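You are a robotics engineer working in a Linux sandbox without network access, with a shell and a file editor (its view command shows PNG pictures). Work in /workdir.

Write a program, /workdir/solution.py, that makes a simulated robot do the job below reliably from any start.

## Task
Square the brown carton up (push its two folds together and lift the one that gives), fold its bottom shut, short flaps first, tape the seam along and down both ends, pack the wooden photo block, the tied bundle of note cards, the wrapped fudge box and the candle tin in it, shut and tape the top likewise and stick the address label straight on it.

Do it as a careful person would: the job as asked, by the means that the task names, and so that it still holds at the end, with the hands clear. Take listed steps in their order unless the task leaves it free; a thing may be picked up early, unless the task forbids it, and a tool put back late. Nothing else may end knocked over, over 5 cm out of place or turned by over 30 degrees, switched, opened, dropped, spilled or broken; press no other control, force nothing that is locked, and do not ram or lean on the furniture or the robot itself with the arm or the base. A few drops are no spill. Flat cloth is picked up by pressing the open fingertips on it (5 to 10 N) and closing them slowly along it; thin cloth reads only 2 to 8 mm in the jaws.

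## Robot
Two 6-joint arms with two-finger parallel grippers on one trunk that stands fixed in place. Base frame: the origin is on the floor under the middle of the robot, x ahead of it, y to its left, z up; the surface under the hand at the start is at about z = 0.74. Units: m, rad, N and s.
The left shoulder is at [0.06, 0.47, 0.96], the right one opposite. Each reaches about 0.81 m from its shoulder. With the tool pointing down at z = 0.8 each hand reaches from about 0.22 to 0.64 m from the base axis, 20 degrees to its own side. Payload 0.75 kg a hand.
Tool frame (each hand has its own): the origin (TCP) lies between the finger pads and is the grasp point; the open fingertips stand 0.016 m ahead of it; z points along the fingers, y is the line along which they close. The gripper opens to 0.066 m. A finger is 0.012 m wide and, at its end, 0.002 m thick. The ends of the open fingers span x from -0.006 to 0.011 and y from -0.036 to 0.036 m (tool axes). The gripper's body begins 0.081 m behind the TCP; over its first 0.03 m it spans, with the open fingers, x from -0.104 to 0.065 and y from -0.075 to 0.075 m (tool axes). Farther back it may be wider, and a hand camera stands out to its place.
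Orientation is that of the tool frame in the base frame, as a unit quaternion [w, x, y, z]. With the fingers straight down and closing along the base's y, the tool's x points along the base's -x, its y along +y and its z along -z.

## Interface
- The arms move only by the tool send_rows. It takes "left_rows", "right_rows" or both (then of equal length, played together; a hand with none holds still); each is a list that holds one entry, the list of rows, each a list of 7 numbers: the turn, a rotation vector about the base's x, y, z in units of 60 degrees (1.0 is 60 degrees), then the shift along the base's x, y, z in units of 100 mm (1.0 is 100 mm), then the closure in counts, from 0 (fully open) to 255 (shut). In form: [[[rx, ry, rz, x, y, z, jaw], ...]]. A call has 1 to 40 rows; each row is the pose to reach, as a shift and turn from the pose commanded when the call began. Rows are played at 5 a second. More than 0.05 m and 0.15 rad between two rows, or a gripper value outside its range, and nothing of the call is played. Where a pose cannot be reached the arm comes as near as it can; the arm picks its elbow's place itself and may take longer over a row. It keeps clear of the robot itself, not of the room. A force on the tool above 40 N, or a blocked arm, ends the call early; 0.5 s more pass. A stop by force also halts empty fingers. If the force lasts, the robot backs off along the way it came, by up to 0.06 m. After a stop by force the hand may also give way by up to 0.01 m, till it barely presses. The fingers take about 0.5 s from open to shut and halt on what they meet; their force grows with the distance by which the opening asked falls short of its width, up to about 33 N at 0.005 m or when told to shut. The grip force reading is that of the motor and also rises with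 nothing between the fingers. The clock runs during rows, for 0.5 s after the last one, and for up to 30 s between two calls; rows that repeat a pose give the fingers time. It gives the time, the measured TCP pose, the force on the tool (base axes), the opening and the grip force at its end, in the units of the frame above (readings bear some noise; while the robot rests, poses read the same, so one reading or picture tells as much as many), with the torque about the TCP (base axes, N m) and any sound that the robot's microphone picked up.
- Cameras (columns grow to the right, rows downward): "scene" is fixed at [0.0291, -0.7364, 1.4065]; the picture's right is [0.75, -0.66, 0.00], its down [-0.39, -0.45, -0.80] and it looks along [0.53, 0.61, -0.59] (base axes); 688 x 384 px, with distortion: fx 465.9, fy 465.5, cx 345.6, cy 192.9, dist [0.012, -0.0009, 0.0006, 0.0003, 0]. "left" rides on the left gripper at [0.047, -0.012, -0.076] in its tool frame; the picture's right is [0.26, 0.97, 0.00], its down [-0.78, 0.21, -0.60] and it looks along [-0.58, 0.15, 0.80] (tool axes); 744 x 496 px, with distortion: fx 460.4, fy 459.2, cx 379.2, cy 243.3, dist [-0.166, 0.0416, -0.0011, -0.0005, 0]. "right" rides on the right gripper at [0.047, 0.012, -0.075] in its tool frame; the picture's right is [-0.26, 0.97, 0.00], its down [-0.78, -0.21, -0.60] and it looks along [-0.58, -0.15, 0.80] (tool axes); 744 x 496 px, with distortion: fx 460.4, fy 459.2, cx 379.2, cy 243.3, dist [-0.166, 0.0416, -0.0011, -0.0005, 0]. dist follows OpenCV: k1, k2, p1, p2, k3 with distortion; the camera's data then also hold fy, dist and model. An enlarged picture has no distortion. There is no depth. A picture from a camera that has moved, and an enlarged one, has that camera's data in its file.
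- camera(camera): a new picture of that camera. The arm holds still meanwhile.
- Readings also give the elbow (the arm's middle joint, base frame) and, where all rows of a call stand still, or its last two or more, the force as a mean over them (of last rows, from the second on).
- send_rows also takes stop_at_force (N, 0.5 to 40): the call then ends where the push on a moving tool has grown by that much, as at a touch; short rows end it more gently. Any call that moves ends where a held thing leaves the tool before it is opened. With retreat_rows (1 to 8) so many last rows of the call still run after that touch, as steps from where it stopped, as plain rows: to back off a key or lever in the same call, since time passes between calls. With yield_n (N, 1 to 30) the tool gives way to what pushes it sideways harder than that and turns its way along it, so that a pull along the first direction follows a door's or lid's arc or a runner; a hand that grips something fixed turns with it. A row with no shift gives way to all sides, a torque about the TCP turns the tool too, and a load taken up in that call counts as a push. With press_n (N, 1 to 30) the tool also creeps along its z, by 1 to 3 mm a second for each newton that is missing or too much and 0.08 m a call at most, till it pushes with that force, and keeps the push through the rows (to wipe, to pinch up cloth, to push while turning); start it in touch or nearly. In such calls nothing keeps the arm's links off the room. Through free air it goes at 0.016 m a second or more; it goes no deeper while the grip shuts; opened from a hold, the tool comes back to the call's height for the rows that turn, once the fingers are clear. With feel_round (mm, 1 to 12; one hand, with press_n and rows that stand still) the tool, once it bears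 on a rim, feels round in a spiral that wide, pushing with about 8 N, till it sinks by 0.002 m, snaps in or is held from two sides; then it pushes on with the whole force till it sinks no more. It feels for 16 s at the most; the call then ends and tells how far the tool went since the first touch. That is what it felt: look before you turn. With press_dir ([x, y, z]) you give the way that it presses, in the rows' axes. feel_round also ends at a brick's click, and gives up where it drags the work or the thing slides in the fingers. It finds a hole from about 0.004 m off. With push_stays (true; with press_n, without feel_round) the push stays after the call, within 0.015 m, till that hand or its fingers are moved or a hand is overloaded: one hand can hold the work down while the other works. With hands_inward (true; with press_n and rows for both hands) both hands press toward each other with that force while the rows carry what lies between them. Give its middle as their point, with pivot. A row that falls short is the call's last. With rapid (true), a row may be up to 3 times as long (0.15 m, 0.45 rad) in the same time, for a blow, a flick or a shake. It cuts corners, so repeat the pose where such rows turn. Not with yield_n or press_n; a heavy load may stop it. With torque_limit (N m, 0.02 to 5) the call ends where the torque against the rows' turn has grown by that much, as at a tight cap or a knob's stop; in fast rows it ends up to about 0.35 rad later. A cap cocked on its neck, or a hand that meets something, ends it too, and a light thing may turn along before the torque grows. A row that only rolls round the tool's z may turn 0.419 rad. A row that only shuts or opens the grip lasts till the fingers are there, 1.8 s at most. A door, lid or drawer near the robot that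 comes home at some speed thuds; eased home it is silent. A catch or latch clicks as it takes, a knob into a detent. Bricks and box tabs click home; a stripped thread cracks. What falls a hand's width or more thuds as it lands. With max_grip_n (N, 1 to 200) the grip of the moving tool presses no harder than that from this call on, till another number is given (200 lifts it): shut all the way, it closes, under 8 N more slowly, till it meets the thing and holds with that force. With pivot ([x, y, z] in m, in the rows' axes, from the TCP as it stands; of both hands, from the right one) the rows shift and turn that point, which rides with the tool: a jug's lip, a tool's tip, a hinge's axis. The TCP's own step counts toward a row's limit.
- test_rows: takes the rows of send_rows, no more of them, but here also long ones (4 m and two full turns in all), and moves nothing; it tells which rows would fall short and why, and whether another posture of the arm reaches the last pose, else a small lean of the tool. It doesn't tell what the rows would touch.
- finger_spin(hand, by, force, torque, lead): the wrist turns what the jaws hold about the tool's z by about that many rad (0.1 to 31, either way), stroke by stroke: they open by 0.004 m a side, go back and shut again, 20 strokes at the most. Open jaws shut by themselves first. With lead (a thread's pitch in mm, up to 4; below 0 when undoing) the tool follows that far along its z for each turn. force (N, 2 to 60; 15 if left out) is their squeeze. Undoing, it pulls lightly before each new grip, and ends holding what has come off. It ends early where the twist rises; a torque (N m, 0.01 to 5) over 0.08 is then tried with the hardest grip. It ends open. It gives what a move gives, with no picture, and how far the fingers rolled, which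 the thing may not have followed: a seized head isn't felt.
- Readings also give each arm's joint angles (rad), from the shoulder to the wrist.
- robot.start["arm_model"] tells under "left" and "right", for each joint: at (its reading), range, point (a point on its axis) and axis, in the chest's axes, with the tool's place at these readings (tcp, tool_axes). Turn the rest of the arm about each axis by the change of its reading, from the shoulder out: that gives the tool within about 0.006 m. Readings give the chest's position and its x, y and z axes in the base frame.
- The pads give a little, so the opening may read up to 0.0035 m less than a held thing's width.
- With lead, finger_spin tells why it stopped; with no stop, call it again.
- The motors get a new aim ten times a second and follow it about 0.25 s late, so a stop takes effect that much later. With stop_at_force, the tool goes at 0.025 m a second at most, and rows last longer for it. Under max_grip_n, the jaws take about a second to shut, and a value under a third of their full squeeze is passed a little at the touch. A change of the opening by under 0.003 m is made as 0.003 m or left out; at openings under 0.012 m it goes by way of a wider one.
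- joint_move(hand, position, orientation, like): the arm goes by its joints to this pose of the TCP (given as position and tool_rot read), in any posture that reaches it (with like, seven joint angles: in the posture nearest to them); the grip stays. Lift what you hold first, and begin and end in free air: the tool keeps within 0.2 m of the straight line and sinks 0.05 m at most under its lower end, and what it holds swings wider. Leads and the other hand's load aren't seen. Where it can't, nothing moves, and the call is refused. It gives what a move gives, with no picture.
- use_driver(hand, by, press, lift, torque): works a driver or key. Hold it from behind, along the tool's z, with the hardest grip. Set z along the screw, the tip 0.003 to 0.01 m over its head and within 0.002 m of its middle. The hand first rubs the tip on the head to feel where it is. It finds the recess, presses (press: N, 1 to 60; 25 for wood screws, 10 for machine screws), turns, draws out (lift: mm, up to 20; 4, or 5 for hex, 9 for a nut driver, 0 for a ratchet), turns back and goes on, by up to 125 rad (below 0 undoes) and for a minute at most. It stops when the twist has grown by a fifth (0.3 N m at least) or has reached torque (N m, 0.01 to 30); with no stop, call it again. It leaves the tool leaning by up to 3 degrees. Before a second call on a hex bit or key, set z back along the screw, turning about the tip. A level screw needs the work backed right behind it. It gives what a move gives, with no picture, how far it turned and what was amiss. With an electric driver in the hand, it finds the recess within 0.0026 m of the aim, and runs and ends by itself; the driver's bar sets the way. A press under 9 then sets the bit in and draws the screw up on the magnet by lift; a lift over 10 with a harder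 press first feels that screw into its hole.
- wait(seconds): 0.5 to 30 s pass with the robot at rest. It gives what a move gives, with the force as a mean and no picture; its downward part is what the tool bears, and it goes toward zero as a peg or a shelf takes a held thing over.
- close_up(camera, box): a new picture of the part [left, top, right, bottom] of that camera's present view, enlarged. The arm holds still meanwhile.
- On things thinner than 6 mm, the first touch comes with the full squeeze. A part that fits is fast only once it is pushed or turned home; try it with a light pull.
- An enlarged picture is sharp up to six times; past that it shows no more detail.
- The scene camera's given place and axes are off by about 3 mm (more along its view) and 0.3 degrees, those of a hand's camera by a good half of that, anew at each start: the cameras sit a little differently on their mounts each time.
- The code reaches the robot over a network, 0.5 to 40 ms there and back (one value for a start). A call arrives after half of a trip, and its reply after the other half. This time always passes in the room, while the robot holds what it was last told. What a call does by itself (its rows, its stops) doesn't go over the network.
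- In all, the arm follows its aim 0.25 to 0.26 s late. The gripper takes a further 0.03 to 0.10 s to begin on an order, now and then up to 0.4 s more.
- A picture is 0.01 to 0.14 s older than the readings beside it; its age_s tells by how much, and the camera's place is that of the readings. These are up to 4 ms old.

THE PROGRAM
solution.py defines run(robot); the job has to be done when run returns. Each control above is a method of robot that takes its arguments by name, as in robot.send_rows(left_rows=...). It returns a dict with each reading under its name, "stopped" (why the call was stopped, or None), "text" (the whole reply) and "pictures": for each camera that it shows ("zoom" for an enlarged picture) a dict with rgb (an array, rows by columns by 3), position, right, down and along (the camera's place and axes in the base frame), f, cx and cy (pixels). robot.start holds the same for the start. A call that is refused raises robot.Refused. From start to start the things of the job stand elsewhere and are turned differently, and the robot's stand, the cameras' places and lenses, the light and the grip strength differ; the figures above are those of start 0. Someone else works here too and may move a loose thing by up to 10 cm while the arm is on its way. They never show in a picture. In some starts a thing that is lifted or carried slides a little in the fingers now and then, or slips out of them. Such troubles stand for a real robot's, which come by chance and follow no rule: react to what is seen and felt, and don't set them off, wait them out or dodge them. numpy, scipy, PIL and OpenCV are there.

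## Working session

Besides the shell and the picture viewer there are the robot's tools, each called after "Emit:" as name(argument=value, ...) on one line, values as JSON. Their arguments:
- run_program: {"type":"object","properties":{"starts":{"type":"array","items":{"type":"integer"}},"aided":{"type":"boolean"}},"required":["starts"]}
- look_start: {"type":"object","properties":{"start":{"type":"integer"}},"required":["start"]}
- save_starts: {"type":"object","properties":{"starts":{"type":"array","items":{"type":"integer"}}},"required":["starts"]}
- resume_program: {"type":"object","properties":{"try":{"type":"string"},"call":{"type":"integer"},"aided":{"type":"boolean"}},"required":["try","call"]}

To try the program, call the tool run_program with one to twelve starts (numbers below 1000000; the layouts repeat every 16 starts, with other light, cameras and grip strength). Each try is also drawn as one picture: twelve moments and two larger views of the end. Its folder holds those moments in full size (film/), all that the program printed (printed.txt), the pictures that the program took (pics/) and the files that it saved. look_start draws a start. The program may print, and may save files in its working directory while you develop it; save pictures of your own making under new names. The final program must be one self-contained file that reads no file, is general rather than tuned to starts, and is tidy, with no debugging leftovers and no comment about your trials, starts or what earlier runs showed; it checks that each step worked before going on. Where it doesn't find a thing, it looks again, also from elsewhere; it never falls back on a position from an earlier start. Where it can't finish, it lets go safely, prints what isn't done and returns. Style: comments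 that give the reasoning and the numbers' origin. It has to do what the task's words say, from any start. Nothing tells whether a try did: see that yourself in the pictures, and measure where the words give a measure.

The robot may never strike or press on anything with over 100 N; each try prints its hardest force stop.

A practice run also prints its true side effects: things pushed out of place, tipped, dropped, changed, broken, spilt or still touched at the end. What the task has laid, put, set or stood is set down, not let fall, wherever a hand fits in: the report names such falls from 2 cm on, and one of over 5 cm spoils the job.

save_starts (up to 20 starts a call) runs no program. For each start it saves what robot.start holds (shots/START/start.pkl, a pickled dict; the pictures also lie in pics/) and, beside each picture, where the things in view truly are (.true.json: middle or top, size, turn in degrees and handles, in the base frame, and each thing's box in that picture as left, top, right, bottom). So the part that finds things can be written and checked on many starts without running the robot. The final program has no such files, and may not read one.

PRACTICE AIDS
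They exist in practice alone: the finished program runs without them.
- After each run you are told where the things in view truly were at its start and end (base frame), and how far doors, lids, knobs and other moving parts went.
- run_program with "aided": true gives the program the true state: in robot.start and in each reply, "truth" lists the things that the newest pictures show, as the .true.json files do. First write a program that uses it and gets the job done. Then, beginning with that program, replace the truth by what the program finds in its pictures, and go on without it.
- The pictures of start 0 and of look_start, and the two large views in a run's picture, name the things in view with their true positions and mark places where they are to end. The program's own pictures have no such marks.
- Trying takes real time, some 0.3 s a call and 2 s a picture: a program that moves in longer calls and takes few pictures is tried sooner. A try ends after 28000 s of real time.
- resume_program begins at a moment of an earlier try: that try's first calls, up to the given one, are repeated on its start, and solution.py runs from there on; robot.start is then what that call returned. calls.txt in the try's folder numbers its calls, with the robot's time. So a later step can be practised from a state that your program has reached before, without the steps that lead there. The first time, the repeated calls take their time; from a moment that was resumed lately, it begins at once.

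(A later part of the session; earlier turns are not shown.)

```bash
cd /workdir && ls runs | tail -30 && grep -E "RETRY|FAILED|END|REFUSED|NOT box|stuck label" runs/101_start*/out.txt | cut -c1-220
```

```text
094_start37
095_start37
096_start37
097_start47
098_start34
099_start37
100_start48
100_start49
100_start50
100_start51
100_start52
100_start53
100_start55
100_start57
100_start58
100_start60
100_start62
100_start63
101_start64
101_start65
101_start67
101_start69
101_start71
101_start72
101_start73
101_start75
101_start76
101_start77
101_start78
101_start79
runs/101_start64/out.txt:[426] RETRY: the fingers miss the photo block
runs/101_start64/out.txt:[767]   NOT stuck label [  0.313  -0.121 -45.712] sup 0.06 col 0.04 @find<see_label<label_once
runs/101_start64/out.txt:[838]   saw stuck label [  0.321  -0.257 -69.058] sup 0.88 col 0.98 @find<see_label<label_once
runs/101_start64/out.txt:END
runs/101_start65/out.txt:[146] RETRY: the fingers miss the candle tin
runs/101_start65/out.txt:[169] RETRY: the flat carton keeps moving
runs/101_start65/out.txt:[805]   NOT stuck label [  0.36   -0.018 -43.616] sup 0.02 col 0.07 @find<see_label<label_once
runs/101_start65/out.txt:[886]   saw stuck label [  0.328  -0.09  -89.614] sup 0.91 col 0.97 @find<see_label<label_once
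runs/101_start65/out.txt:END
runs/101_start67/out.txt:[89] RETRY: a move ended early: stopped in row 3 (left hand): the held thing left the tool; the commanded pose is now the measured one
runs/101_start67/out.txt:[158] RETRY: the note cards comes down on something
runs/101_start67/out.txt:[743] RETRY: the tape gun keeps moving
runs/101_start67/out.txt:[745] FAILED NoRoom('there is no room or reach for raising the tape gun') ['tape_seam:2445', 'attempt:1501', 'tape_once:2437', 'take_gun:2274', 'plan_raising:2256', 'choose:1278']
runs/101_start69/out.txt:[91] RETRY: a move ended early: stopped in row 1 (left hand): the held thing left the tool; the commanded pose is now the measured one
runs/101_start69/out.txt:[307] RETRY: a move ended early: stopped in row 24 (right hand): the held thing left the tool; the commanded pose is now the measured one
runs/101_start69/out.txt:[634] RETRY: a move ended early: stopped in row 6 (right hand): the held thing left the tool; the commanded pose is now the measured one
runs/101_start69/out.txt:[647] RETRY: the candle tin can't be found
runs/101_start69/out.txt:[657] RETRY: the candle tin can't be found
runs/101_start69/out.txt:[667] FAILED Failed("the candle tin can't be found") ['pack_all:2553', 'attempt:1500', 'recover:2834', 'recover:1513', 'find_fallen:2540', 'seek:1418']
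runs/101_start71/out.txt:[751]   NOT stuck label [  0.309  -0.099 -52.657] sup 0.29 col -0.05 @find<see_label<label_once
runs/101_start71/out.txt:[821]   saw stuck label [  0.337  -0.175 -87.222] sup 0.94 col 1.03 @find<see_label<label_once
runs/101_start71/out.txt:END
runs/101_start72/out.txt:[754]   NOT stuck label [  0.332  -0.109 -47.934] sup 0.40 col -0.02 @find<see_label<label_once
runs/101_start72/out.txt:[810]   saw stuck label [  0.387  -0.07  -48.917] sup 0.95 col 1.03 @find<see_label<label_once
runs/101_start72/out.txt:END
runs/101_start73/out.txt:[323] RETRY: the tape isn't on the far end
runs/101_start73/out.txt:[404] RETRY: the tape isn't on the near end
runs/101_start73/out.txt:[440] RETRY: the tape doesn't take on the box's end
runs/101_start73/out.txt:[486] RETRY: the tape doesn't take on the box's end
runs/101_start73/out.txt:[1018] RETRY: the tape isn't on the seam
runs/101_start73/out.txt:[1095] RETRY: the tape isn't on the far end
runs/101_start73/out.txt:[1173] RETRY: the tape isn't on the far end
runs/101_start73/out.txt:[1177] RETRY: the tape gun keeps moving
runs/101_start73/out.txt:[1253] RETRY: the tape isn't on the far end
runs/101_start73/out.txt:[1272] RETRY: the tape gun keeps moving
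runs/101_start73/out.txt:[1349] FAILED Failed("the tape isn't on the far end") ['tape_seam:2445', 'attempt:1501', 'tape_once:2440', 'check_tape:2428']
runs/101_start75/out.txt:[146] RETRY: the flat carton keeps moving
runs/101_start75/out.txt:[519] RETRY: the fingers miss the note cards
runs/101_start75/out.txt:[821]   NOT stuck label [  0.369  -0.018 -47.787] sup 0.34 col 0.09 @find<see_label<label_once
runs/101_start75/out.txt:[879]   saw stuck label [  0.378  -0.007 -49.472] sup 0.96 col 1.00 @find<see_label<label_once
runs/101_start75/out.txt:END
runs/101_start76/out.txt:[160] RETRY: the flat carton keeps moving
runs/101_start76/out.txt:[172] RETRY: the flat carton keeps moving
runs/101_start76/out.txt:[184] RETRY: the flat carton keeps moving
runs/101_start76/out.txt:[196] RETRY: the flat carton keeps moving
runs/101_start76/out.txt:[208] RETRY: the flat carton keeps moving
runs/101_start76/out.txt:[517] RETRY: the fingers miss the photo block
runs/101_start76/out.txt:[684] RETRY: the candle tin keeps moving
runs/101_start76/out.txt:[870]   NOT stuck label [  0.294  -0.153 -47.924] sup 0.44 col -0.00 @find<see_label<label_once
runs/101_start76/out.txt:[939]   saw stuck label [  0.328  -0.22  -53.01 ] sup 0.96 col 1.01 @find<see_label<label_once
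runs/101_start76/out.txt:END
runs/101_start77/out.txt:[144] RETRY: the flat carton keeps moving
runs/101_start77/out.txt:[158] RETRY: the flat carton keeps moving
runs/101_start77/out.txt:[172] RETRY: the flat carton keeps moving
runs/101_start77/out.txt:[186] RETRY: the flat carton keeps moving
runs/101_start77/out.txt:[476] RETRY: the fingers miss the photo block
runs/101_start77/out.txt:[825]   NOT stuck label [  0.363  -0.075 -51.268] sup 0.39 col 0.07 @find<see_label<label_once
runs/101_start77/out.txt:[899]   saw stuck label [  0.326  -0.172 -91.431] sup 0.97 col 0.96 @find<see_label<label_once
runs/101_start77/out.txt:END
runs/101_start78/out.txt:[140] RETRY: the flat carton keeps moving
runs/101_start78/out.txt:[510] RETRY: the fingers miss the note cards
runs/101_start78/out.txt:[522] RETRY: the note cards keeps moving
runs/101_start78/out.txt:[814]   NOT stuck label [  0.37   -0.047 -46.172] sup 0.39 col 0.10 @find<see_label<label_once
runs/101_start78/out.txt:[885]   saw stuck label [  0.326  -0.175 -87.561] sup 0.91 col 0.98 @find<see_label<label_once
runs/101_start78/out.txt:END
runs/101_start79/out.txt:[142] RETRY: the flat carton doesn't follow the fingers
runs/101_start79/out.txt:[319] RETRY: a move ended early: stopped in row 23 (right hand): the held thing left the tool; the commanded pose is now the measured one
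runs/101_start79/out.txt:[794]   NOT stuck label [  0.349  -0.094 -45.928] sup 0.34 col 0.10 @find<see_label<label_once
runs/101_start79/out.txt:[851]   saw stuck label [  0.366  -0.088 -47.424] sup 0.96 col 0.97 @find<see_label<label_once
runs/101_start79/out.txt:END
```

```bash
cd /workdir && wc src/* && cat src/k_tape.py
```

```text
   121    422   2726 src/a_base.py
    30    206   1372 src/b_cam.py
    68    509   3589 src/c_kin.py
   119    838   5672 src/c_room.py
   266   1526  12176 src/d_arm.py
   188   1333   9519 src/e_calib.py
   165   1257   9429 src/f_sight.py
   267   1985  13990 src/g_things.py
   347   2252  17403 src/h_bench.py
   178   1236   8809 src/i_carry.py
   414   2843  20250 src/j_carton.py
   282   1945  14023 src/k_tape.py
   108    644   4726 src/l_pack.py
   119    674   5302 src/m_label.py
   101    516   4789 src/w_main.py
   106    503   6636 src/x_dev.py
  2879  18689 140411 total


ROLLER = vec(0, 0, GUN_AXIS)
GUN_GRIP = at_tip(vec(-0.185, 0.031, GUN_AXIS - 0.017), aim(-Z, -Y))  # on the handle, as near the roll as there is room
GUN_LOAD = 0.6
HANDLE = 0.022

# The roller's way in the box's axes: x, height over the top, the gun's slant, and the face that it presses on. Its
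# radius is 0.012 m. A stop is given twice where a face is first met. On the walls the gun slants steeply: the push
# then runs nearly along the handle, which would otherwise rock between the pads before the roller bears enough.
# The far wall is met well under the short flap's crease, whose groove would hold the roller. There the slant also keeps the
# blade off the tape; it bites at about -44 degrees, and with the roller any lower the roll would meet the edge first.
FACES = {None: 0 * X, "near": -X, "top": -Z, "far": X}
UP_THE_END = [(0.14, -0.05, 45, None), (0.1155, -0.05, 48, "near"), (0.1155, -0.046, 54, "near"),
              (0.1155, -0.022, 56, "near"), (0.1155, 0.0, 56, "near")]
ONTO_THE_TOP = [(0.117, 0.029, 30, None), (0.087, 0.025, 20, None), (0.087, 0.012, 20, "top"), (0.087, 0.012, 20, "top"),
                (0.058, 0.012, 10, "top")]
ALONG = [(0.03, 0.012, 3, "top")]
ACROSS_AND_DOWN = [(-0.01, 0.012, -12, "top"), (-0.05, 0.012, -31, "top"), (-0.094, 0.012, -55, "top"),
                   (-0.124, 0.013, -60, None), (-0.124, -0.021, -62, None), (-0.1155, -0.021, -64, "far"),
                   (-0.1155, -0.021, -64, "far"), (-0.1155, -0.035, -64, "far"), (-0.1155, -0.05, -60, "far")]
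CUTTING = [(-0.1155, z, slant, "far") for z, last in ((-0.051, -30), (-0.042, -30), (-0.032, -26))
           for slant in range(-50, last + 1, 4)]
AWAY = [(-0.14, -0.05, -38, None), (-0.16, 0.04, -15, None), (-0.05, 0.09, 0, None)]
ROLLER_PUSH = 6  # the tape takes from about 5 N on
ROCKING = 8  # as the handle rocks between the pads, the roller sinks by so many times what the jaws are prised open
READY, SHOWING = (0.2, -0.04, 0, None), (0.19, 0.03, 0, None)
TAPE_WEB = block(0, 0.089, -0.0002, 0.0002, -0.024, 0.024).moved(pose((-0.009, -0.006, GUN_AXIS), rot_z(122 * DEG)))


def gun_at(box, x, z, slant, *_):
    """The gun's pose with its roller over the seam's line. At no slant the handle points straight up."""
    u = -vec(math.sin(slant * DEG), 0, math.cos(slant * DEG))
    return box.T @ pose((x, 0, box.top + z), np.column_stack([u, cross(-Y, u), -Y])) @ pose(-ROLLER)


def holding_seam(box, z):
    """The left hand's open fingers press both long flaps down, at the end that is taped last."""
    return box.T @ hand_at((-0.06, 0, box.top + z), -20, 0, Y)


def holding_margin(box, x, z):
    """The left hand presses beside the tape's track, leaning out of the gun's way."""
    return box.T @ hand_at((x, 0.057, box.top + z), -15, 40, vec(-1, -0.3, 0))


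def gun_sweep(bench, poses):
    return Sweep((Hand(bench.right, G @ GUN_GRIP, HANDLE, True) for G in poses),
                 (part.moved(G) for G in poses for part in bench.gun.parts))


def taping_sweep(bench, box):
    holds = [holding_seam(box, 0), holding_seam(box, 0.07), holding_margin(box, -0.04, 0), holding_margin(box, -0.13, 0.05)]
    return Sweep(Hand(bench.left, T, OPEN) for T in holds) + gun_sweep(
        bench, [gun_at(box, *stop) for stop in [READY] + (UP_THE_END + ONTO_THE_TOP + ALONG + ACROSS_AND_DOWN)[::2] + CUTTING[5:6] + AWAY])


def raising(lying, ready, x, y, roll):
    """The gun's poses from lying to hanging ready; x, y is where the grip is while the gun is tipped up.

    Held level, it would twist in the fingers, so its nose stays on the table until it hangs steeply. It is first
    swung to point left, and the hand rolls a little, as that is the way which the wrist's range allows.
    """
    grip, yaw, poses = apply(lying, GUN_GRIP[:3, 3]), place_of(lying)[2], []
    for s in np.linspace(0, 1, 25):
        up = np.interp(s, (0.06, 0.3, 1), (0, 12, 63))
        R = (rot_z(np.interp(s, (0, 0.3, 1), (yaw, 0.45 * yaw + 55 * DEG, 100 * DEG))) @ rot_y(up * DEG) @
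             rot_x(-roll * DEG * max(0, 1 - up / 30)))
        p = grip + vec(x - grip[0], y - grip[1], 0) * min(1, 2 * s) - R @ GUN_GRIP[:3, 3]
        if up:
            p[2] = TABLE - 0.008 * R[2, 0]
        poses.append(pose(p, R))
    a, b = apply(poses[-1], GUN_GRIP[:3, 3]), apply(ready, GUN_GRIP[:3, 3])
    turn = math.atan2(ready[1, 2], ready[0, 2]) % (2 * math.pi) - 100 * DEG
    for s in np.linspace(0, 1, 25)[1:]:
        R = rot_z(100 * DEG + turn * s) @ rot_y((63 + 27 * min(1, 2 * s)) * DEG)
        poses.append(pose(a + (b - a) * s + 0.04 * math.sin(math.pi * s) * Z - R @ GUN_GRIP[:3, 3], R))
    return poses


def plan_raising(bench, box):
    arm, ready = bench.right, gun_at(box, *READY)
    solids = [solid.grown(-0.005) for solid in bench.fixtures(bench.gun)] + box.solids

    def merit(option):
        poses = raising(bench.gun.T, ready, *option)
        first = arm.chain.ik(poses[0] @ GUN_GRIP, True)
        # The forearm's roll starts near its limit, which has to be the one that it then turns away from.
        return -1 if first is None or first[3] < 0 else gun_sweep(bench, poses[:8] + poses[8::3]).merit(solids, ease=0.06)

    options = [(abs(x - 0.42) + abs(y + 0.48) + roll / 50, (x, y, roll))
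               for x in (0.38, 0.42) for y in (-0.48, -0.52, -0.57) for roll in (3, 5, 7.5, 10, 13, 16)]
    return choose(options, merit, "raising the tape gun")


def grip_handle(bench, arm, T, flip):
    bench.travel(arm, shifted(T, 0.07 * Z), flip, OPEN)
    bench.settle(arm)
    bench.go(arm, T, step=0.012)
    if arm.lag[2] < 0.006:
        bench.grip(arm, SHUT, max_grip_n=200)
    if abs(arm.width - HANDLE) > 0.005:
        bench.grip(arm, OPEN)
        bench.shift(arm, 0.08 * Z)
        raise Failed("the fingers miss the tape gun's handle")


def take_gun(bench):
    gun, arm, box = bench.gun, bench.right, bench.box
    bench.confirm(gun, bench.view([arm], gun, apply(gun.T, gun.middle), vec(-0.15, 0, 1), 0.33))
    way = raising(gun.T, gun_at(box, *READY), *plan_raising(bench, box))
    make_room(bench, gun_sweep(bench, way[::2]))
    grip_handle(bench, arm, way[0] @ GUN_GRIP, True)
    bench.hold(arm, gun, GUN_GRIP, 0)
    bench.gun_way = way
    move_gun(bench, range(1, len(way)))


def move_gun(bench, stations):
    """Along a part of the gun's way. The hand bears none of the weight at first, then some, then all."""
    arm = bench.right
    for share, group in itertools.groupby(stations, lambda k: (k >= 2) + (k >= 25)):
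        arm.load = GUN_LOAD * share / 2
        bench.play({arm: [bench.gun_way[k] @ arm.grasp for k in group]})


def return_gun(bench):
    """Lay the gun back where it was, by the way it came."""
    arm, way = bench.right, bench.gun_way
    # Only a slide along the handle lasts; a turn in the fingers is undone as the gun comes to lie.
    arm.carry(bench.gun, shifted(GUN_GRIP, (arm.grasp - GUN_GRIP)[0, 3] * X), arm.load)
    station = int(np.argmin([np.dot(gap(arm.goal, G @ arm.grasp), (1, 0.2)) for G in way]))
    bench.travel(arm, way[station] @ arm.grasp, flip=True)
    move_gun(bench, range(station, -1, -1))
    bench.release(arm, OPEN)
    bench.shift(arm, 0.08 * Z, step=0.015)
    bench.park(arm)


def fetch_gun(bench):
    """A gun that has slipped out comes to lie on its side. From there it is drawn back to its place by the handle."""
    if not bench.gun.fallen:
        return
    gun, home = bench.gun, place_of(bench.gun_way[0])
    holds = [(abs(lean) / 100 + abs(side) / 30, [Hand(arm, GUN_GRIP @ pose(R=R), OPEN, flip)])
             for arm in bench.arms for flip in (False, True) for lean in (0, -15, 15) for side in (0, -6, 6)
             for turn in (0, math.pi) for R in [rot_y(lean * DEG) @ rot_x(side * DEG) @ rot_z(turn)]]
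    for _ in range(6):
        bench.seek(gun)
        if is_at(gun, home, 1.5):
            gun.fallen = False
            return
        (hand,), stations = plan_stage(bench, gun, home, holds)
        bench.park(bench.other(hand.arm))
        grip_handle(bench, hand.arm, gun.T @ hand.T, hand.flip)
        shove(bench, gun, [hand], stations)
        bench.grip(hand.arm, OPEN)
        bench.shift(hand.arm, 0.07 * Z)
    raise Failed("the tape gun doesn't get back to its place")


def see_gun(bench):
    """The gun turns and slides a little in the fingers, and its tape takes only within 0.01 m of the seam's line."""
    box, arm, gun = bench.box, bench.right, bench.gun
    bench.go(arm, gun_at(box, *SHOWING) @ arm.grasp)
    G, grip = arm.pose @ inv(arm.grasp), arm.grasp[:3, 3]
    pictures = [bench.view([bench.left], gun, apply(G, (-0.06, 0.02, GUN_AXIS)), box.T[:3, :3] @ way, 0.3)
                for way in ((-1, 0, 0.5), (-1, -0.6, 0.6))]

    def moved(p):
        return pose(grip + p[:3], rot(p[3:])) @ pose(-grip)

    fits = [Fit(pictures, lambda p: put(gun.parts + [TAPE_WEB], G @ moved(p)), (slide, 0, 0, 0, turn * DEG, 0),
                (0.015, 0.003, 0.005, 0.04, 0.1, 0.04)) for slide in (0, 0.01, 0.02, 0.03) for turn in range(-9, 10, 3)]
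    fit = max(fits, key=lambda fit: fit.support)
    if fit.support < 0.55:
        raise Failed("the tape gun can't be made out in the hand")
    # A hanging gun may not follow a turn of the hand, so the hand is only shifted.
    arm.carry(gun, shifted(arm.grasp, ROLLER - apply(moved(fit.p), ROLLER)), GUN_LOAD)
    arm.held_width = arm.width
    bench.go(arm, gun_at(box, *READY) @ arm.grasp)


def roll_tape(bench, stops, misses):
    """Tells whether tape was heard coming off the roll.

    `misses` tells for each face how far beyond its model the roller comes to rest; it is learnt on the way.
    """
    arm, box, ripping = bench.right, bench.box, False
    roller = arm.push_at = apply(inv(arm.grasp), ROLLER)
    for x, z, slant, face in stops:
        way = box.T[:3, :3] @ FACES[face]
        arm.push = ROLLER_PUSH * way
        if face in ("near", "far"):
            z += ROCKING * np.clip(arm.width - arm.held_width, 0, 0.003)
        bench.go(arm, shifted(gun_at(box, x, z, slant), misses[face] * way) @ arm.grasp, step=0.008)
        ripping |= "rip" in bench.heard
        beyond = (apply(arm.pose, roller) - apply(arm.goal, roller)) @ way
        if arm.width > arm.held_width + 0.0018:  # the handle prises the jaws open, so the roller does bear
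            beyond = min(beyond, 0)
        misses[face] = np.clip(misses[face] + 0.8 * beyond, -0.012, 0.02)
    return ripping


def lay_tape(bench):
    """The left hand holds the flaps shut while the right one rolls tape up one end, along the seam and down the other."""
    left, box, misses = bench.left, bench.box, dict.fromkeys(FACES, 0.0)
    bench.see_box(arms=[left])
    see_gun(bench)
    bench.travel(left, holding_seam(box, 0.07), jaw=OPEN)
    left.push = -14 * Z
    bench.go(left, holding_seam(box, 0.002), step=0.006)
    if not roll_tape(bench, UP_THE_END, misses):
        roll_tape(bench, [(0.15, -0.002, 25, None), READY], misses)
        left.relax()
        bench.go(left, holding_seam(box, 0.07))
        raise Failed("the tape doesn't take on the box's end")
    box.flaps[:] = 90 * DEG
    roll_tape(bench, ONTO_THE_TOP, misses)
    if bench.right.lag @ box.T[:3, 0] > 0.011:  # the tape has pulled the roller back over the edge; land farther in
        roll_tape(bench, ONTO_THE_TOP[:1] + [(x - 0.015, *rest) for x, *rest in ONTO_THE_TOP[1:]], misses)
    roll_tape(bench, ALONG, misses)
    # The tape now keeps the flaps down. The left hand makes way, but still has to hold the box against the tape's pull.
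    left.relax()
    bench.go(left, holding_seam(box, 0.03), shifted(holding_seam(box, 0.05), box.T[:3, :3] @ vec(-0.07, 0.03, 0)))
    bench.swing(left, holding_margin(box, -0.13, 0.05))
    bench.go(left, holding_margin(box, -0.04, 0.03), jaw=SHUT)
    left.push = -14 * Z
    bench.go(left, holding_margin(box, -0.04, 0.002), step=0.008)
    roll_tape(bench, ACROSS_AND_DOWN, misses)
    for stop in CUTTING:
        roll_tape(bench, [stop], misses)
        if "snap" in bench.heard:
            break
    roll_tape(bench, AWAY[:2], misses)
    left.relax()
    bench.shift(left, box.T[:3, :3] @ vec(0, 0.04, 0.04))
    bench.park(left)
    roll_tape(bench, AWAY[2:], misses)
    bench.right.relax()
    box.taped = True


def check_tape(bench):
    """Tape has to show on both sides of the seam all along it, and down to 0.04 m under the top on both ends."""
    box = bench.box
    pictures = bench.see_box(loose=(2, 3))
    if not box.taped:
        raise Failed("the tape doesn't hold the flaps down")
    parts = {"seam": patch(-0.09, 0.09, -0.006, 0.006, box.top, 10, 2)}
    for arm, side, name in zip(bench.arms, (-1, 1), ("far end", "near end")):
        parts[name] = vec(*[(side * (LONG + CARD / 2), y, box.top - z) for y in (-0.006, 0.006) for z in (0.015, 0.028, 0.04)])
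        way = box.T[:3, :3] @ vec(1.3 * side, -0.3, 1)
        pictures.append(bench.view([arm], box, apply(box.T, parts[name].mean(0)), way, 0.3))
    for name, points in parts.items():
        taped = False
        for picture in pictures:
            # The tape's colour is up to three times as deep as that of the card on either side; less where it glares.
            rows = apply(box.T, [points + y * Y for y in (0, -0.048, 0.048)])
            uv, seen = picture.pixels(rows)
            depth = np.linalg.norm(sample(picture.chroma, uv), axis=2)
            hidden = box.solids[0].grown(-0.001).hides(picture.eye, rows[0])
            taped = taped | (seen.all(0) & ~hidden & (depth[0] > 1.15 * depth[1:].max(0)))
        if taped.mean() < 0.8:
            raise Failed(f"the tape isn't on the {name}")


def tape_once(bench):
    fetch_gun(bench)
    if not is_at(bench.box, bench.spots["work"], 3):
        slide_box(bench, bench.spots["work"])
    make_room(bench, taping_sweep(bench, bench.box))
    bench.park(bench.left)
    take_gun(bench)
    lay_tape(bench)
    bench.attempt(empty_hands)
    check_tape(bench)


def tape_seam(bench):
    bench.see_wares()
    bench.attempt(tape_once, tries=5)
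```

```bash
cd /workdir && cat src/h_bench.py src/w_main.py
```

```text
GAP = 0.025  # what a travelling arm keeps clear: for the tracking error, cut corners and the models' roughness
EASE = 0.15  # rad from the joint limits; the command lies up to 0.1 rad beyond the pose under a push
TRUNK = [block(-0.23, 0.18, -0.62, 0.62, 0.6, 0.82), block(-0.25, -0.12, -0.06, 0.06, 0, 1.6)]  # the arms' deck, the mast

Hand = collections.namedtuple("Hand", "arm T width flip", defaults=(SHUT, False))


def gate(flip):
    """Joint angles high up, ahead of the shoulder, at which the wrist can change the way it is bent."""
    return vec(0, -0.4, 1.7, 0, -0.35 if flip else 0.35, 0)


class Sweep:
    """The room that a step takes with these hands and solids, and how well the arms reach their poses."""

    def __init__(self, hands, solids=()):
        self.hands, self.solids = list(hands), list(solids)

    def __add__(self, other):
        return Sweep(self.hands + other.hands, self.solids + other.solids)

    def points(self):
        return np.concatenate([h.arm.skin(h.arm.chain.ik(h.T, h.flip), h.width) for h in self.hands] +
                              [solid.skin(0.025) for solid in self.solids])

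    @property
    def low(self):
        """The points at which a ware would be in the way; the tallest is 0.035 m high."""
        return self.points[self.points[:, 2] < TABLE + 0.047]

    def merit(self, solids, gap=GAP, ease=EASE):
        """1 with reach and room to spare, below 0 without."""
        merit = 1.0
        for h in self.hands:
            merit = min(merit, h.arm.ease(h.T, h.flip) / ease)
            if merit < 0:
                return merit
        return min(merit, clearance(self.points, solids, gap) / gap)


def choose(options, merit, what):
    """Of the pairs (cost, option), the option whose merit exceeds its cost by most."""
    best, top = None, -math.inf
    for cost, option in sorted(options, key=lambda pair: pair[0]):
        if 1 - cost <= top:
            break
        value = merit(option)
        if value > 0 and value - cost > top:
            best, top = option, value - cost
    if best is None:
        raise NoRoom(f"there is no room or reach for {what}")
    return best


def shortest_way(arm, nodes, clear):
    """From the first of the joint angles `nodes` to the second. Only the legs of the best way so far are tested."""
    places = np.array([arm.chain.fk(q)[:3, 3] for q in nodes])
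    cost = 0.1 + joint_gap(nodes[:, None], nodes) + 3 * np.linalg.norm(places[:, None] - places, axis=2)
    passed = set()
    for _ in range(600):
        toward = shortest_path(cost, indices=1, return_predecessors=True)[1]
        if toward[0] < 0:
            break
        way = [0]
        while way[-1] != 1:
            way.append(toward[way[-1]])
        for leg in zip(way, way[1:]):
            if leg not in passed and not all(map(clear, joint_line(*nodes[list(leg)], 0.06))):
                cost[leg] = cost[leg[::-1]] = math.inf
                break
            passed.add(leg)
        else:
            return nodes[way[1:]]


class Bench(Rig):
    """The robot with what it knows of the table."""

    def __init__(self, robot):
        super().__init__(robot)
        self.wares, self.flat, self.gun, self.label = wares(), flat_carton(), tape_gun(), address_label()
        self.box = None
        self.front = self.edge = None  # x of the table's front edge, y of its left one
        self.table, self.backdrop = block(0.2, 1.2, -1.3, 0.5, 0.5, TABLE), []
        self.grey = {}  # the table's colour in each hand's camera
        self.spots = {}  # where the carton is to be for each step
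        self.wanted = np.zeros((0, 3))  # low points that later steps will sweep

    def other(self, arm):
        return self.right if arm is self.left else self.left

    def solids(self, things):
        return [solid for thing in things if thing and thing.place is not None for solid in thing.solids]

    def fixtures(self, *but):
        """What has to stay where it is."""
        return TRUNK + self.backdrop + self.solids(t for t in (self.gun, self.label) if t not in but)

    def things(self, *but):
        """All that stands on the table."""
        return self.fixtures(*but) + self.solids(t for t in self.wares + [self.flat, self.box] if t not in but)

    def room(self, arm):
        return self.things() + [self.table] + self.other(arm).solids + self.other(arm).cargo

    def route(self, arm, start, end):
        """Joint angles, from start (left out) to end, between which straight joint moves keep clear of the room."""
        solids, width = self.room(arm), max(arm.jaw, round(arm.width, 3))
        ends = [(arm.chain.fk(q), clearance(arm.skin(q, width), solids, GAP)) for q in (start, end)]

        def clear(q):
            # Where an end lies nearer than GAP to something, the way has only to gain room from there.
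            p = arm.chain.fk(q)[:3, 3]
            need = min(GAP, *(room + gain * np.linalg.norm(p - T[:3, 3]) for T, room in ends)) - 0.003
            return clearance(arm.skin(q, width), solids, GAP) >= need

        vias = [arm.chain.ik(PARK[arm.side]), gate(start[4] < 0)]
        for gain, turns in ((0.15, [0]), (0.08, [90, 180, 270]), (0.03, [45, 135, 225, 315])):
            for q, (T, _) in zip((start, end), ends):
                back = unit((arm.chain.shoulder - T[:3, 3]) * vec(1, 1, 0))
                ways = [far * rot_z(turn * DEG) @ back for turn in turns for far in (0.025, 0.08)]
                if turns == [0]:
                    ways += [0 * Z, -0.06 * T[:3, 2]]
                    vias += [q - vec(0, lift, 0, 0, 0, 0) for lift in (0.2, 0.5)]
                vias += [arm.chain.ik(shifted(T, Z * up + way), q[4] < 0) for up in (0.01, 0.04, 0.1, 0.2) for way in ways]
            nodes = [start, end] + [q for q in vias if arm.chain.margin(q) > 0.05 and q[4] * start[4] > 0 and clear(q)]
            way = shortest_way(arm, np.array(nodes), clear)
            if way is not None:
                return way
        raise NoRoom(f"the {arm.side} arm finds no free way")

    def travel(self, arm, T, flip=False, jaw=None):
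        """Through free air to the pose T."""
        end = arm.chain.ik(T, flip)
        if end is None:
            raise Failed(f"the {arm.side} arm can't reach {np.round(T[:3, 3], 3)}")
        if flip != arm.flip:
            self.travel(arm, arm.chain.fk(gate(arm.flip)), arm.flip)
            self.jump(arm, gate(flip))
        for q in self.route(arm, arm.q_goal, end):
            self.swing(arm, arm.chain.fk(q))
        if jaw is not None and jaw != arm.jaw:
            self.grip(arm, jaw)

    def park(self, *arms):
        for arm in arms or self.arms:
            if gap(arm.goal, PARK[arm.side])[0] > 0.01:
                self.travel(arm, PARK[arm.side], jaw=None if arm.thing else OPEN)

    def picture(self, arm, subject):
        """A picture from where the hand is."""
        return Picture(self.look(arm), self.grey[arm.side], self.screens(arm, subject))

    def screens(self, arm, subject):
        """What may hide the subject from this hand's camera. The wares are too low for that."""
        return self.other(arm).solids + self.things(subject, *self.wares)[len(TRUNK):]

    def view(self, arms, subject, target, way, distance):
        """A picture of the target from about this direction and distance, by the arm that does it best."""
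        spokes = aim(way, X + Y)
        options = [(off / 90 + abs(far - 1) + abs(roll) / 900 + 0.2 * k, (arm, eye, roll * DEG))
                   for k, arm in enumerate(arms) for far in (1, 0.85, 1.2) for roll in range(-120, 121, 40)
                   for off in (0, 12, 25, 40) for turn in range(0, 360 if off else 1, 45)
                   for eye in [target + far * distance * spokes @ rot_z(turn * DEG) @ rot_y(off * DEG) @ Z]]
        rooms, screens = ({arm: self.room(arm) for arm in arms}, {arm: self.screens(arm, subject) for arm in arms})
        near = target + ring(0, 0, (0.1 if subject in self.wares else 0.2) * distance, 0, 8)

        def merit(option):
            arm, eye, roll = option
            hidden = np.any([solid.hides(eye, near) for solid in screens[arm]], axis=0).mean()
            return Sweep([Hand(arm, eye_pose(arm, eye, target, roll), OPEN)]).merit(rooms[arm], 0.035) - hidden

        arm, eye, roll = choose(options, merit, f"a look at the {subject.name}")
        self.travel(arm, eye_pose(arm, eye, target, roll), jaw=OPEN)
        return self.picture(arm, subject)

    def nearer_first(self, point):
        return sorted((arm for arm in self.arms if not arm.thing),
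                      key=lambda arm: np.linalg.norm(point - arm.chain.shoulder))

    def seek(self, thing):
        """Look for a thing that isn't where it was, from one new place after another."""
        middle, pictures = apply(thing.T, thing.middle), []
        for k, aside in enumerate([(0, 0), (0, 0.1), (0, -0.1), (0.08, 0), (-0.08, 0)]):
            target = middle + vec(*aside, 0)
            with contextlib.suppress(NoRoom):
                pictures.append(self.view(self.nearer_first(target), thing, target, vec(-0.3, 3 * aside[1], 1), 0.36))
                reach = 0.14 + 0.04 * k + np.linalg.norm(thing.middle[:2])
                if thing.find(pictures, middle[:2] - reach, middle[:2] + reach):
                    return
        raise Failed(f"the {thing.name} can't be found")

    def confirm(self, thing, *pictures):
        """Take the thing's exact place from the pictures. If it has moved, find it and have the step begin anew."""
        before, hands = thing.T, [(arm, arm.goal, arm.flip) for arm in self.arms]
        near = thing.check(pictures, thing.place) or thing.find(pictures, thing.place[:2] - 0.05, thing.place[:2] + 0.05)
        if not near:
            self.seek(thing)
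        distance, angle = gap(before, thing.T)
        if distance > 0.012 or angle > 0.2:
            raise Moved(f"the {thing.name} keeps moving")
        if not near:
            self.park()
            for hand in hands:
                self.travel(*hand)

    def see_wares(self):
        """Someone may have moved a ware into the way. One that doesn't show is sought again when its turn comes."""
        unseen = sorted((ware for ware in self.wares if ware.place is not None), key=lambda ware: ware.place[0])
        while unseen:
            ware, unseen = unseen[0], unseen[1:]
            with contextlib.suppress(Failed):
                group = [other.T[:3, 3] for other in [ware] + unseen if gap(other.T, ware.T)[0] < 0.24]
                middle = (ware.T[:3, 3] + 2 * np.mean(group, axis=0)) / 3
                picture = self.view(self.nearer_first(middle), ware, middle, vec(-0.2, 0, 1), 0.36)
                unseen = [other for other in unseen if not other.check([picture], other.place)]
                if not ware.check([picture], ware.place):
                    self.seek(ware)
            if not unseen:
                self.park()

    def see_box(self, within=0.02, loose=(), arms=None):
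        """Fit the box to a picture from either side, and to more if these don't show it."""
        box, pictures = self.box, []
        middle = apply(box.T, Z * box.rim)
        for k, way in enumerate([(-0.5, -0.5, 1), (-0.4, 0.6, 1), (-0.8, 0, 1), (0, 0, 1)]):
            able = arms or self.nearer_first(middle + 2 * Y * way[1])
            pictures.append(self.view(able, box, middle, vec(*way), 0.36 if k < 2 else 0.42))
            # From a cramped posture a camera's place is less exact, and one such picture spoils the fit.
            if k and (box.find(pictures, within if k == 1 else 0.12, loose) or k > 1 and box.find(pictures[-2:], 0.12, loose)):
                return pictures
        raise Failed("the box can't be made out")

    def feel(self, arm, way, most=0.03):
        """Go on in small steps until the fingers meet something: the tool then stays 3 mm behind its goal."""
        free = arm.lag @ way
        for _ in range(round(most / 0.0025)):
            self.shift(arm, 0.0025 * way)
            if free - arm.lag @ way > 0.003:
                return
        raise Failed(f"the {arm.side} hand doesn't meet what it feels for")

    def hold(self, arm, thing, grasp, load):
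        """From now on the thing rides with the hand."""
        arm.carry(thing, grasp, load)
        arm.held_width, arm.taken_at, thing.place = arm.width, arm.goal, None

    def check(self, reply):
        """Also watches the grips. What has slipped out is taken to lie under the hand, until it is seen again."""
        lost = []
        for arm in self.arms:
            left_it = f"{arm.side} hand): the held thing left" in reply["text"]
            if arm.thing and (left_it or arm.width < arm.held_width - 0.008):
                thing, yaw = arm.thing, place_of(arm.pose @ inv(arm.grasp))[2]
                thing.place, thing.fallen = np.r_[(arm.tip - rot_z(yaw) @ thing.middle)[:2], yaw], True
                lost.append(thing.name)
                arm.carry()
        super().check(reply)
        if lost:
            raise Failed(f"the {lost[0]} has slipped from the fingers")

    def release(self, arm, jaw):
        arm.thing.place = place_of(arm.goal @ inv(arm.grasp))
        arm.carry()
        self.grip(arm, jaw, max_grip_n=200)

    def attempt(self, action, *args, tries=4):
        """Do an action that begins with a look, and do it again if it goes wrong."""
        why = None
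        while True:
            try:
                if why:
                    self.recover(why)
                return action(self, *args)
            except Failed as trouble:
                why = trouble
                tries -= 0.4 if isinstance(why, Moved) else 1
                if tries <= 0 or isinstance(why, NoRoom):
                    raise

    def recover(self, why):
        """Get back to where any step can begin: nothing pushed, the hands empty, and all things' places known."""
        empty_hands(self)
        for ware in self.wares:
            if ware.fallen:
                find_fallen(self, ware)
        self.see_wares()
        with contextlib.suppress(Failed):  # the job may not need it any more
            fetch_gun(self)


# Camera places as for the calibration, in a row over the table.
SURVEY_EYES = {"left": [(0.36, 0.33, 1.17, 0), (0.36, 0.2, 1.17, 0), (0.36, 0.07, 1.17, 0)],
               "right": [(0.36, -0.12, 1.2, 0), (0.36, -0.3, 1.2, 10), (0.36, -0.48, 1.2, -20), (0.36, -0.64, 1.2, 0)]}


def survey(bench):
    """Calibrate the arms and find the table and all the things."""
    slanted, steep = calibrate(bench), []
    for moved in ((0, 0, 0, 0), (-0.04, 0, -0.05, 20), (0.04, 0, -0.08, -20)):
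        eyes = {side: np.add(places, moved) for side, places in SURVEY_EYES.items()}
        steep += tour(bench, eyes, lambda eye: vec(eye[0] + 0.05, eye[1], TABLE))
        bench.grey = {arm.side: table_grey([view for view in steep if view.arm is arm]) for arm in bench.arms}
        above, aside = ([Picture(view, bench.grey[view.arm.side]) for view in views] for views in (steep, slanted))
        missing = find_things(bench, above, above + aside)
        if not missing:
            return
    raise Failed(f"the {missing} can't be found")


def find_things(bench, above, around):
    """Returns the name of something that the pictures don't show, if there is any."""
    front, clear = straight_edge(above, 0.18, 0.36, (-0.55, 0.12), 0)
    edge, also = straight_edge(around, 0.05, 0.55, (front + 0.02, front + 0.35), 1)
    back, too = straight_edge(around, front + 0.3, front + 0.5, (edge - 0.68, edge - 0.38), 0)
    if min(clear, also, too) < 0.2:
        return "table's edge"
    # The leaflet, 0.42 m wide, stands on the line `back` and leans away by 36 degrees. Other things stand behind it.
    leaflet = block(-0.012, 0.03, -0.25, 0.25, 0, 0.33).moved(pose((back, edge - 0.525, TABLE), rot_y(36 * DEG)))
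    bench.front, bench.edge = front, edge
    bench.backdrop = [leaflet, block(back + 0.06, 1.2, -1.3, 0.6, TABLE, TABLE + 0.2)]
    areas = [(ware, above, (front, -0.25), (back, edge)) for ware in bench.wares]
    areas += [(bench.flat, above, (front + 0.05, -0.45), (back - 0.08, 0.05)),
              (bench.gun, above, (front + 0.22, -0.85), (back + 0.08, -0.28)),
              (bench.label, around, (front + 0.22, -0.2), (back + 0.04, edge - 0.05))]
    missing = [thing.name for thing, *area in areas if thing.place is None and not thing.find(*area)]
    return missing and missing[0]


def touch_table(bench):
    """The cameras leave the height open by some 4 mm; each hand feels the table to settle it."""
    for arm in bench.arms:
        side = 1 if arm is bench.left else -1
        options = [(abs(x - 0.38) + abs(y - side * 0.1) + lean / 100, hand_at((x, y, TABLE), 0, side * lean, closing))
                   for x in np.arange(bench.front + 0.03, 0.55, 0.02) for y in np.arange(-0.6, bench.edge - 0.03, 0.02)
                   for lean in (0, 12) for closing in (Y, side * X)]
        T = choose(options, lambda T: Sweep([Hand(arm, T)]).merit(bench.things()), "feeling the table")
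        bench.travel(arm, shifted(T, 0.05 * Z), jaw=SHUT)
        bench.go(arm, shifted(T, 0.013 * Z), step=0.012)
        bench.feel(arm, -Z)
        arm.chain.shoulder[2] += TABLE - arm.tip[2]
        arm.goal = arm.chain.fk(arm.q_goal)
        bench.shift(arm, 0.06 * Z)
        bench.park(arm)


def closing_sweep(bench, box):
    return (flap_sweep(bench, box, on_short_flap, (-18, 90, 155)) + flap_sweep(bench, box, on_long_flap, (-15, 90)) +
            taping_sweep(bench, box))


def work_sweep(bench, place):
    """Both hands work on the box at this place, bottom up and upright."""
    upright = Box(place, RIM_UPRIGHT, (0, 0, -60, -60))
    return (closing_sweep(bench, Box(place, RIM_BOTTOM_UP)) + closing_sweep(bench, upright) +
            flap_sweep(bench, upright, in_long_flap, (12, -105)) + flap_sweep(bench, upright, on_long_flap, (-75,)))


def plan_spots(bench):
    """Choose where the carton is to be for each step: within reach, and as far right as that and the gun allow."""
    fixtures = bench.fixtures()

    def overhang(place):
        return max(0, bench.front - apply(on_table(*place), outline(LONG, WIDE, 0))[:, 0].min())

    def for_work(place):
        merit = work_sweep(bench, place).merit(bench.fixtures(bench.gun))
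        try:
            return merit if merit <= 0 or plan_raising(bench, Box(place, RIM_BOTTOM_UP, (90, 90, 50, 50))) else 0
        except Failed:
            return 0

    def grid(xs, ys, yaws, cost):
        return [(cost(x, y, yaw) + 5 * overhang(place), place)
                for x in xs for y in ys for yaw in yaws for place in [vec(x, y, yaw * DEG)] if overhang(place) < 0.045]

    xs = np.arange(0.345, 0.44, 0.015)
    y_work = np.clip(bench.gun.place[1] + 0.45, -0.1, 0)
    spots = bench.spots = {"flat": choose_flat_spot(bench)}
    spots["work"] = choose(grid(xs, np.arange(-0.12, 0.05, 0.02), (-60, -50, -40), lambda x, y, yaw: 2 * abs(y - y_work) + abs(yaw + 50) / 100 + abs(x - 0.375)),
                           for_work, "working on the box")
    spots["turn"] = choose(grid(xs, np.arange(-0.2, 0.01, 0.02), (-90,), lambda x, y, yaw: abs(y - spots["work"][1] + 0.04) + abs(x - 0.4)),
                           lambda place: min(turning_sweep(bench, place).merit(fixtures), caging_merit(bench, Box(place, RIM_BOTTOM_UP))),
                           "turning the box over")
    spots["pack"] = choose(grid(xs, np.arange(-0.27, -0.05, 0.02), (-90, -70, -50), lambda x, y, yaw: 2 * (y + 0.27) + abs(yaw + 50) / 200 + abs(x - 0.39)),
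                           lambda place: packing_sweep(bench, Box(place, RIM_UPRIGHT, (0, 0, -60, -60))).merit(fixtures), "packing")
    stations = [box_in_stance(standing_up(spots["flat"])[-1]).T, on_table(*spots["work"]), on_table(*spots["turn"])]
    moves = Sweep([], [FOOT.moved(F) for a, b in zip(stations, stations[1:]) for F in line(a, b, 0.04, 0.2)] +
                  [block(-0.13, 0.13, -0.17, 0.17, 0, 0.01).moved(on_table(*spots["pack"]))])  # a hand must get at the wares
    sweeps = squaring_sweep(bench, spots["flat"]), work_sweep(bench, spots["work"]), turning_sweep(bench, spots["turn"]), moves
    bench.wanted = np.concatenate([sweep.low for sweep in sweeps])


def empty_hands(bench):
    """Stop pushing, let go of any flap, and put back what the hands hold."""
    for arm in bench.arms:
        arm.relax()
        arm.goal, arm.q_goal = arm.pose, arm.q  # a move may have been given up before it was played
    bench.regain()
    for arm in bench.arms:
        if not arm.thing and arm.jaw == SHUT and arm.width > 0.0007:
            bench.grip(arm, min(arm.width + 0.02, OPEN))
    for arm in bench.arms:
        if arm.thing is bench.gun:
            bench.park(bench.left)
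            return_gun(bench)
        elif arm.thing:
            bench.travel(arm, shifted(arm.taken_at, 0.03 * Z))
            put_down(bench, arm, arm.taken_at, on_top=True)


def bring_to_work(bench):
    bench.see_wares()
    bench.attempt(pull_box, bench.spots["work"])
    make_room(bench, closing_sweep(bench, bench.box))


def shut_flaps(bench):
    bench.attempt(fold_short_flaps)
    bench.attempt(fold_long_flaps)


STEPS = [("finding the things", [survey, touch_table, plan_spots]),
         ("squaring the carton", [clear_table, square_up]),
         ("folding its bottom shut", [bring_to_work, shut_flaps]),
         ("taping the bottom", [tape_seam]),
         ("packing", [turn_over, open_up, pack_all]),
         ("shutting the top", [bring_to_work, shut_flaps]),
         ("taping the top", [tape_seam]),
         ("sticking the label on", [stick_label]),
         ("tidying up", [fetch_gun, Bench.park])]


def run(robot):
    bench = Bench(robot)
    for k, (_, actions) in enumerate(STEPS):
        try:
            for action in actions:
                action(bench)
        except Failed as why:
            print(f"Stopped, as {why}. Not done: {', '.join(name for name, _ in STEPS[k:])}.")
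            for action in (empty_hands, Bench.park):
                with contextlib.suppress(Failed):
                    action(bench)
            return
```

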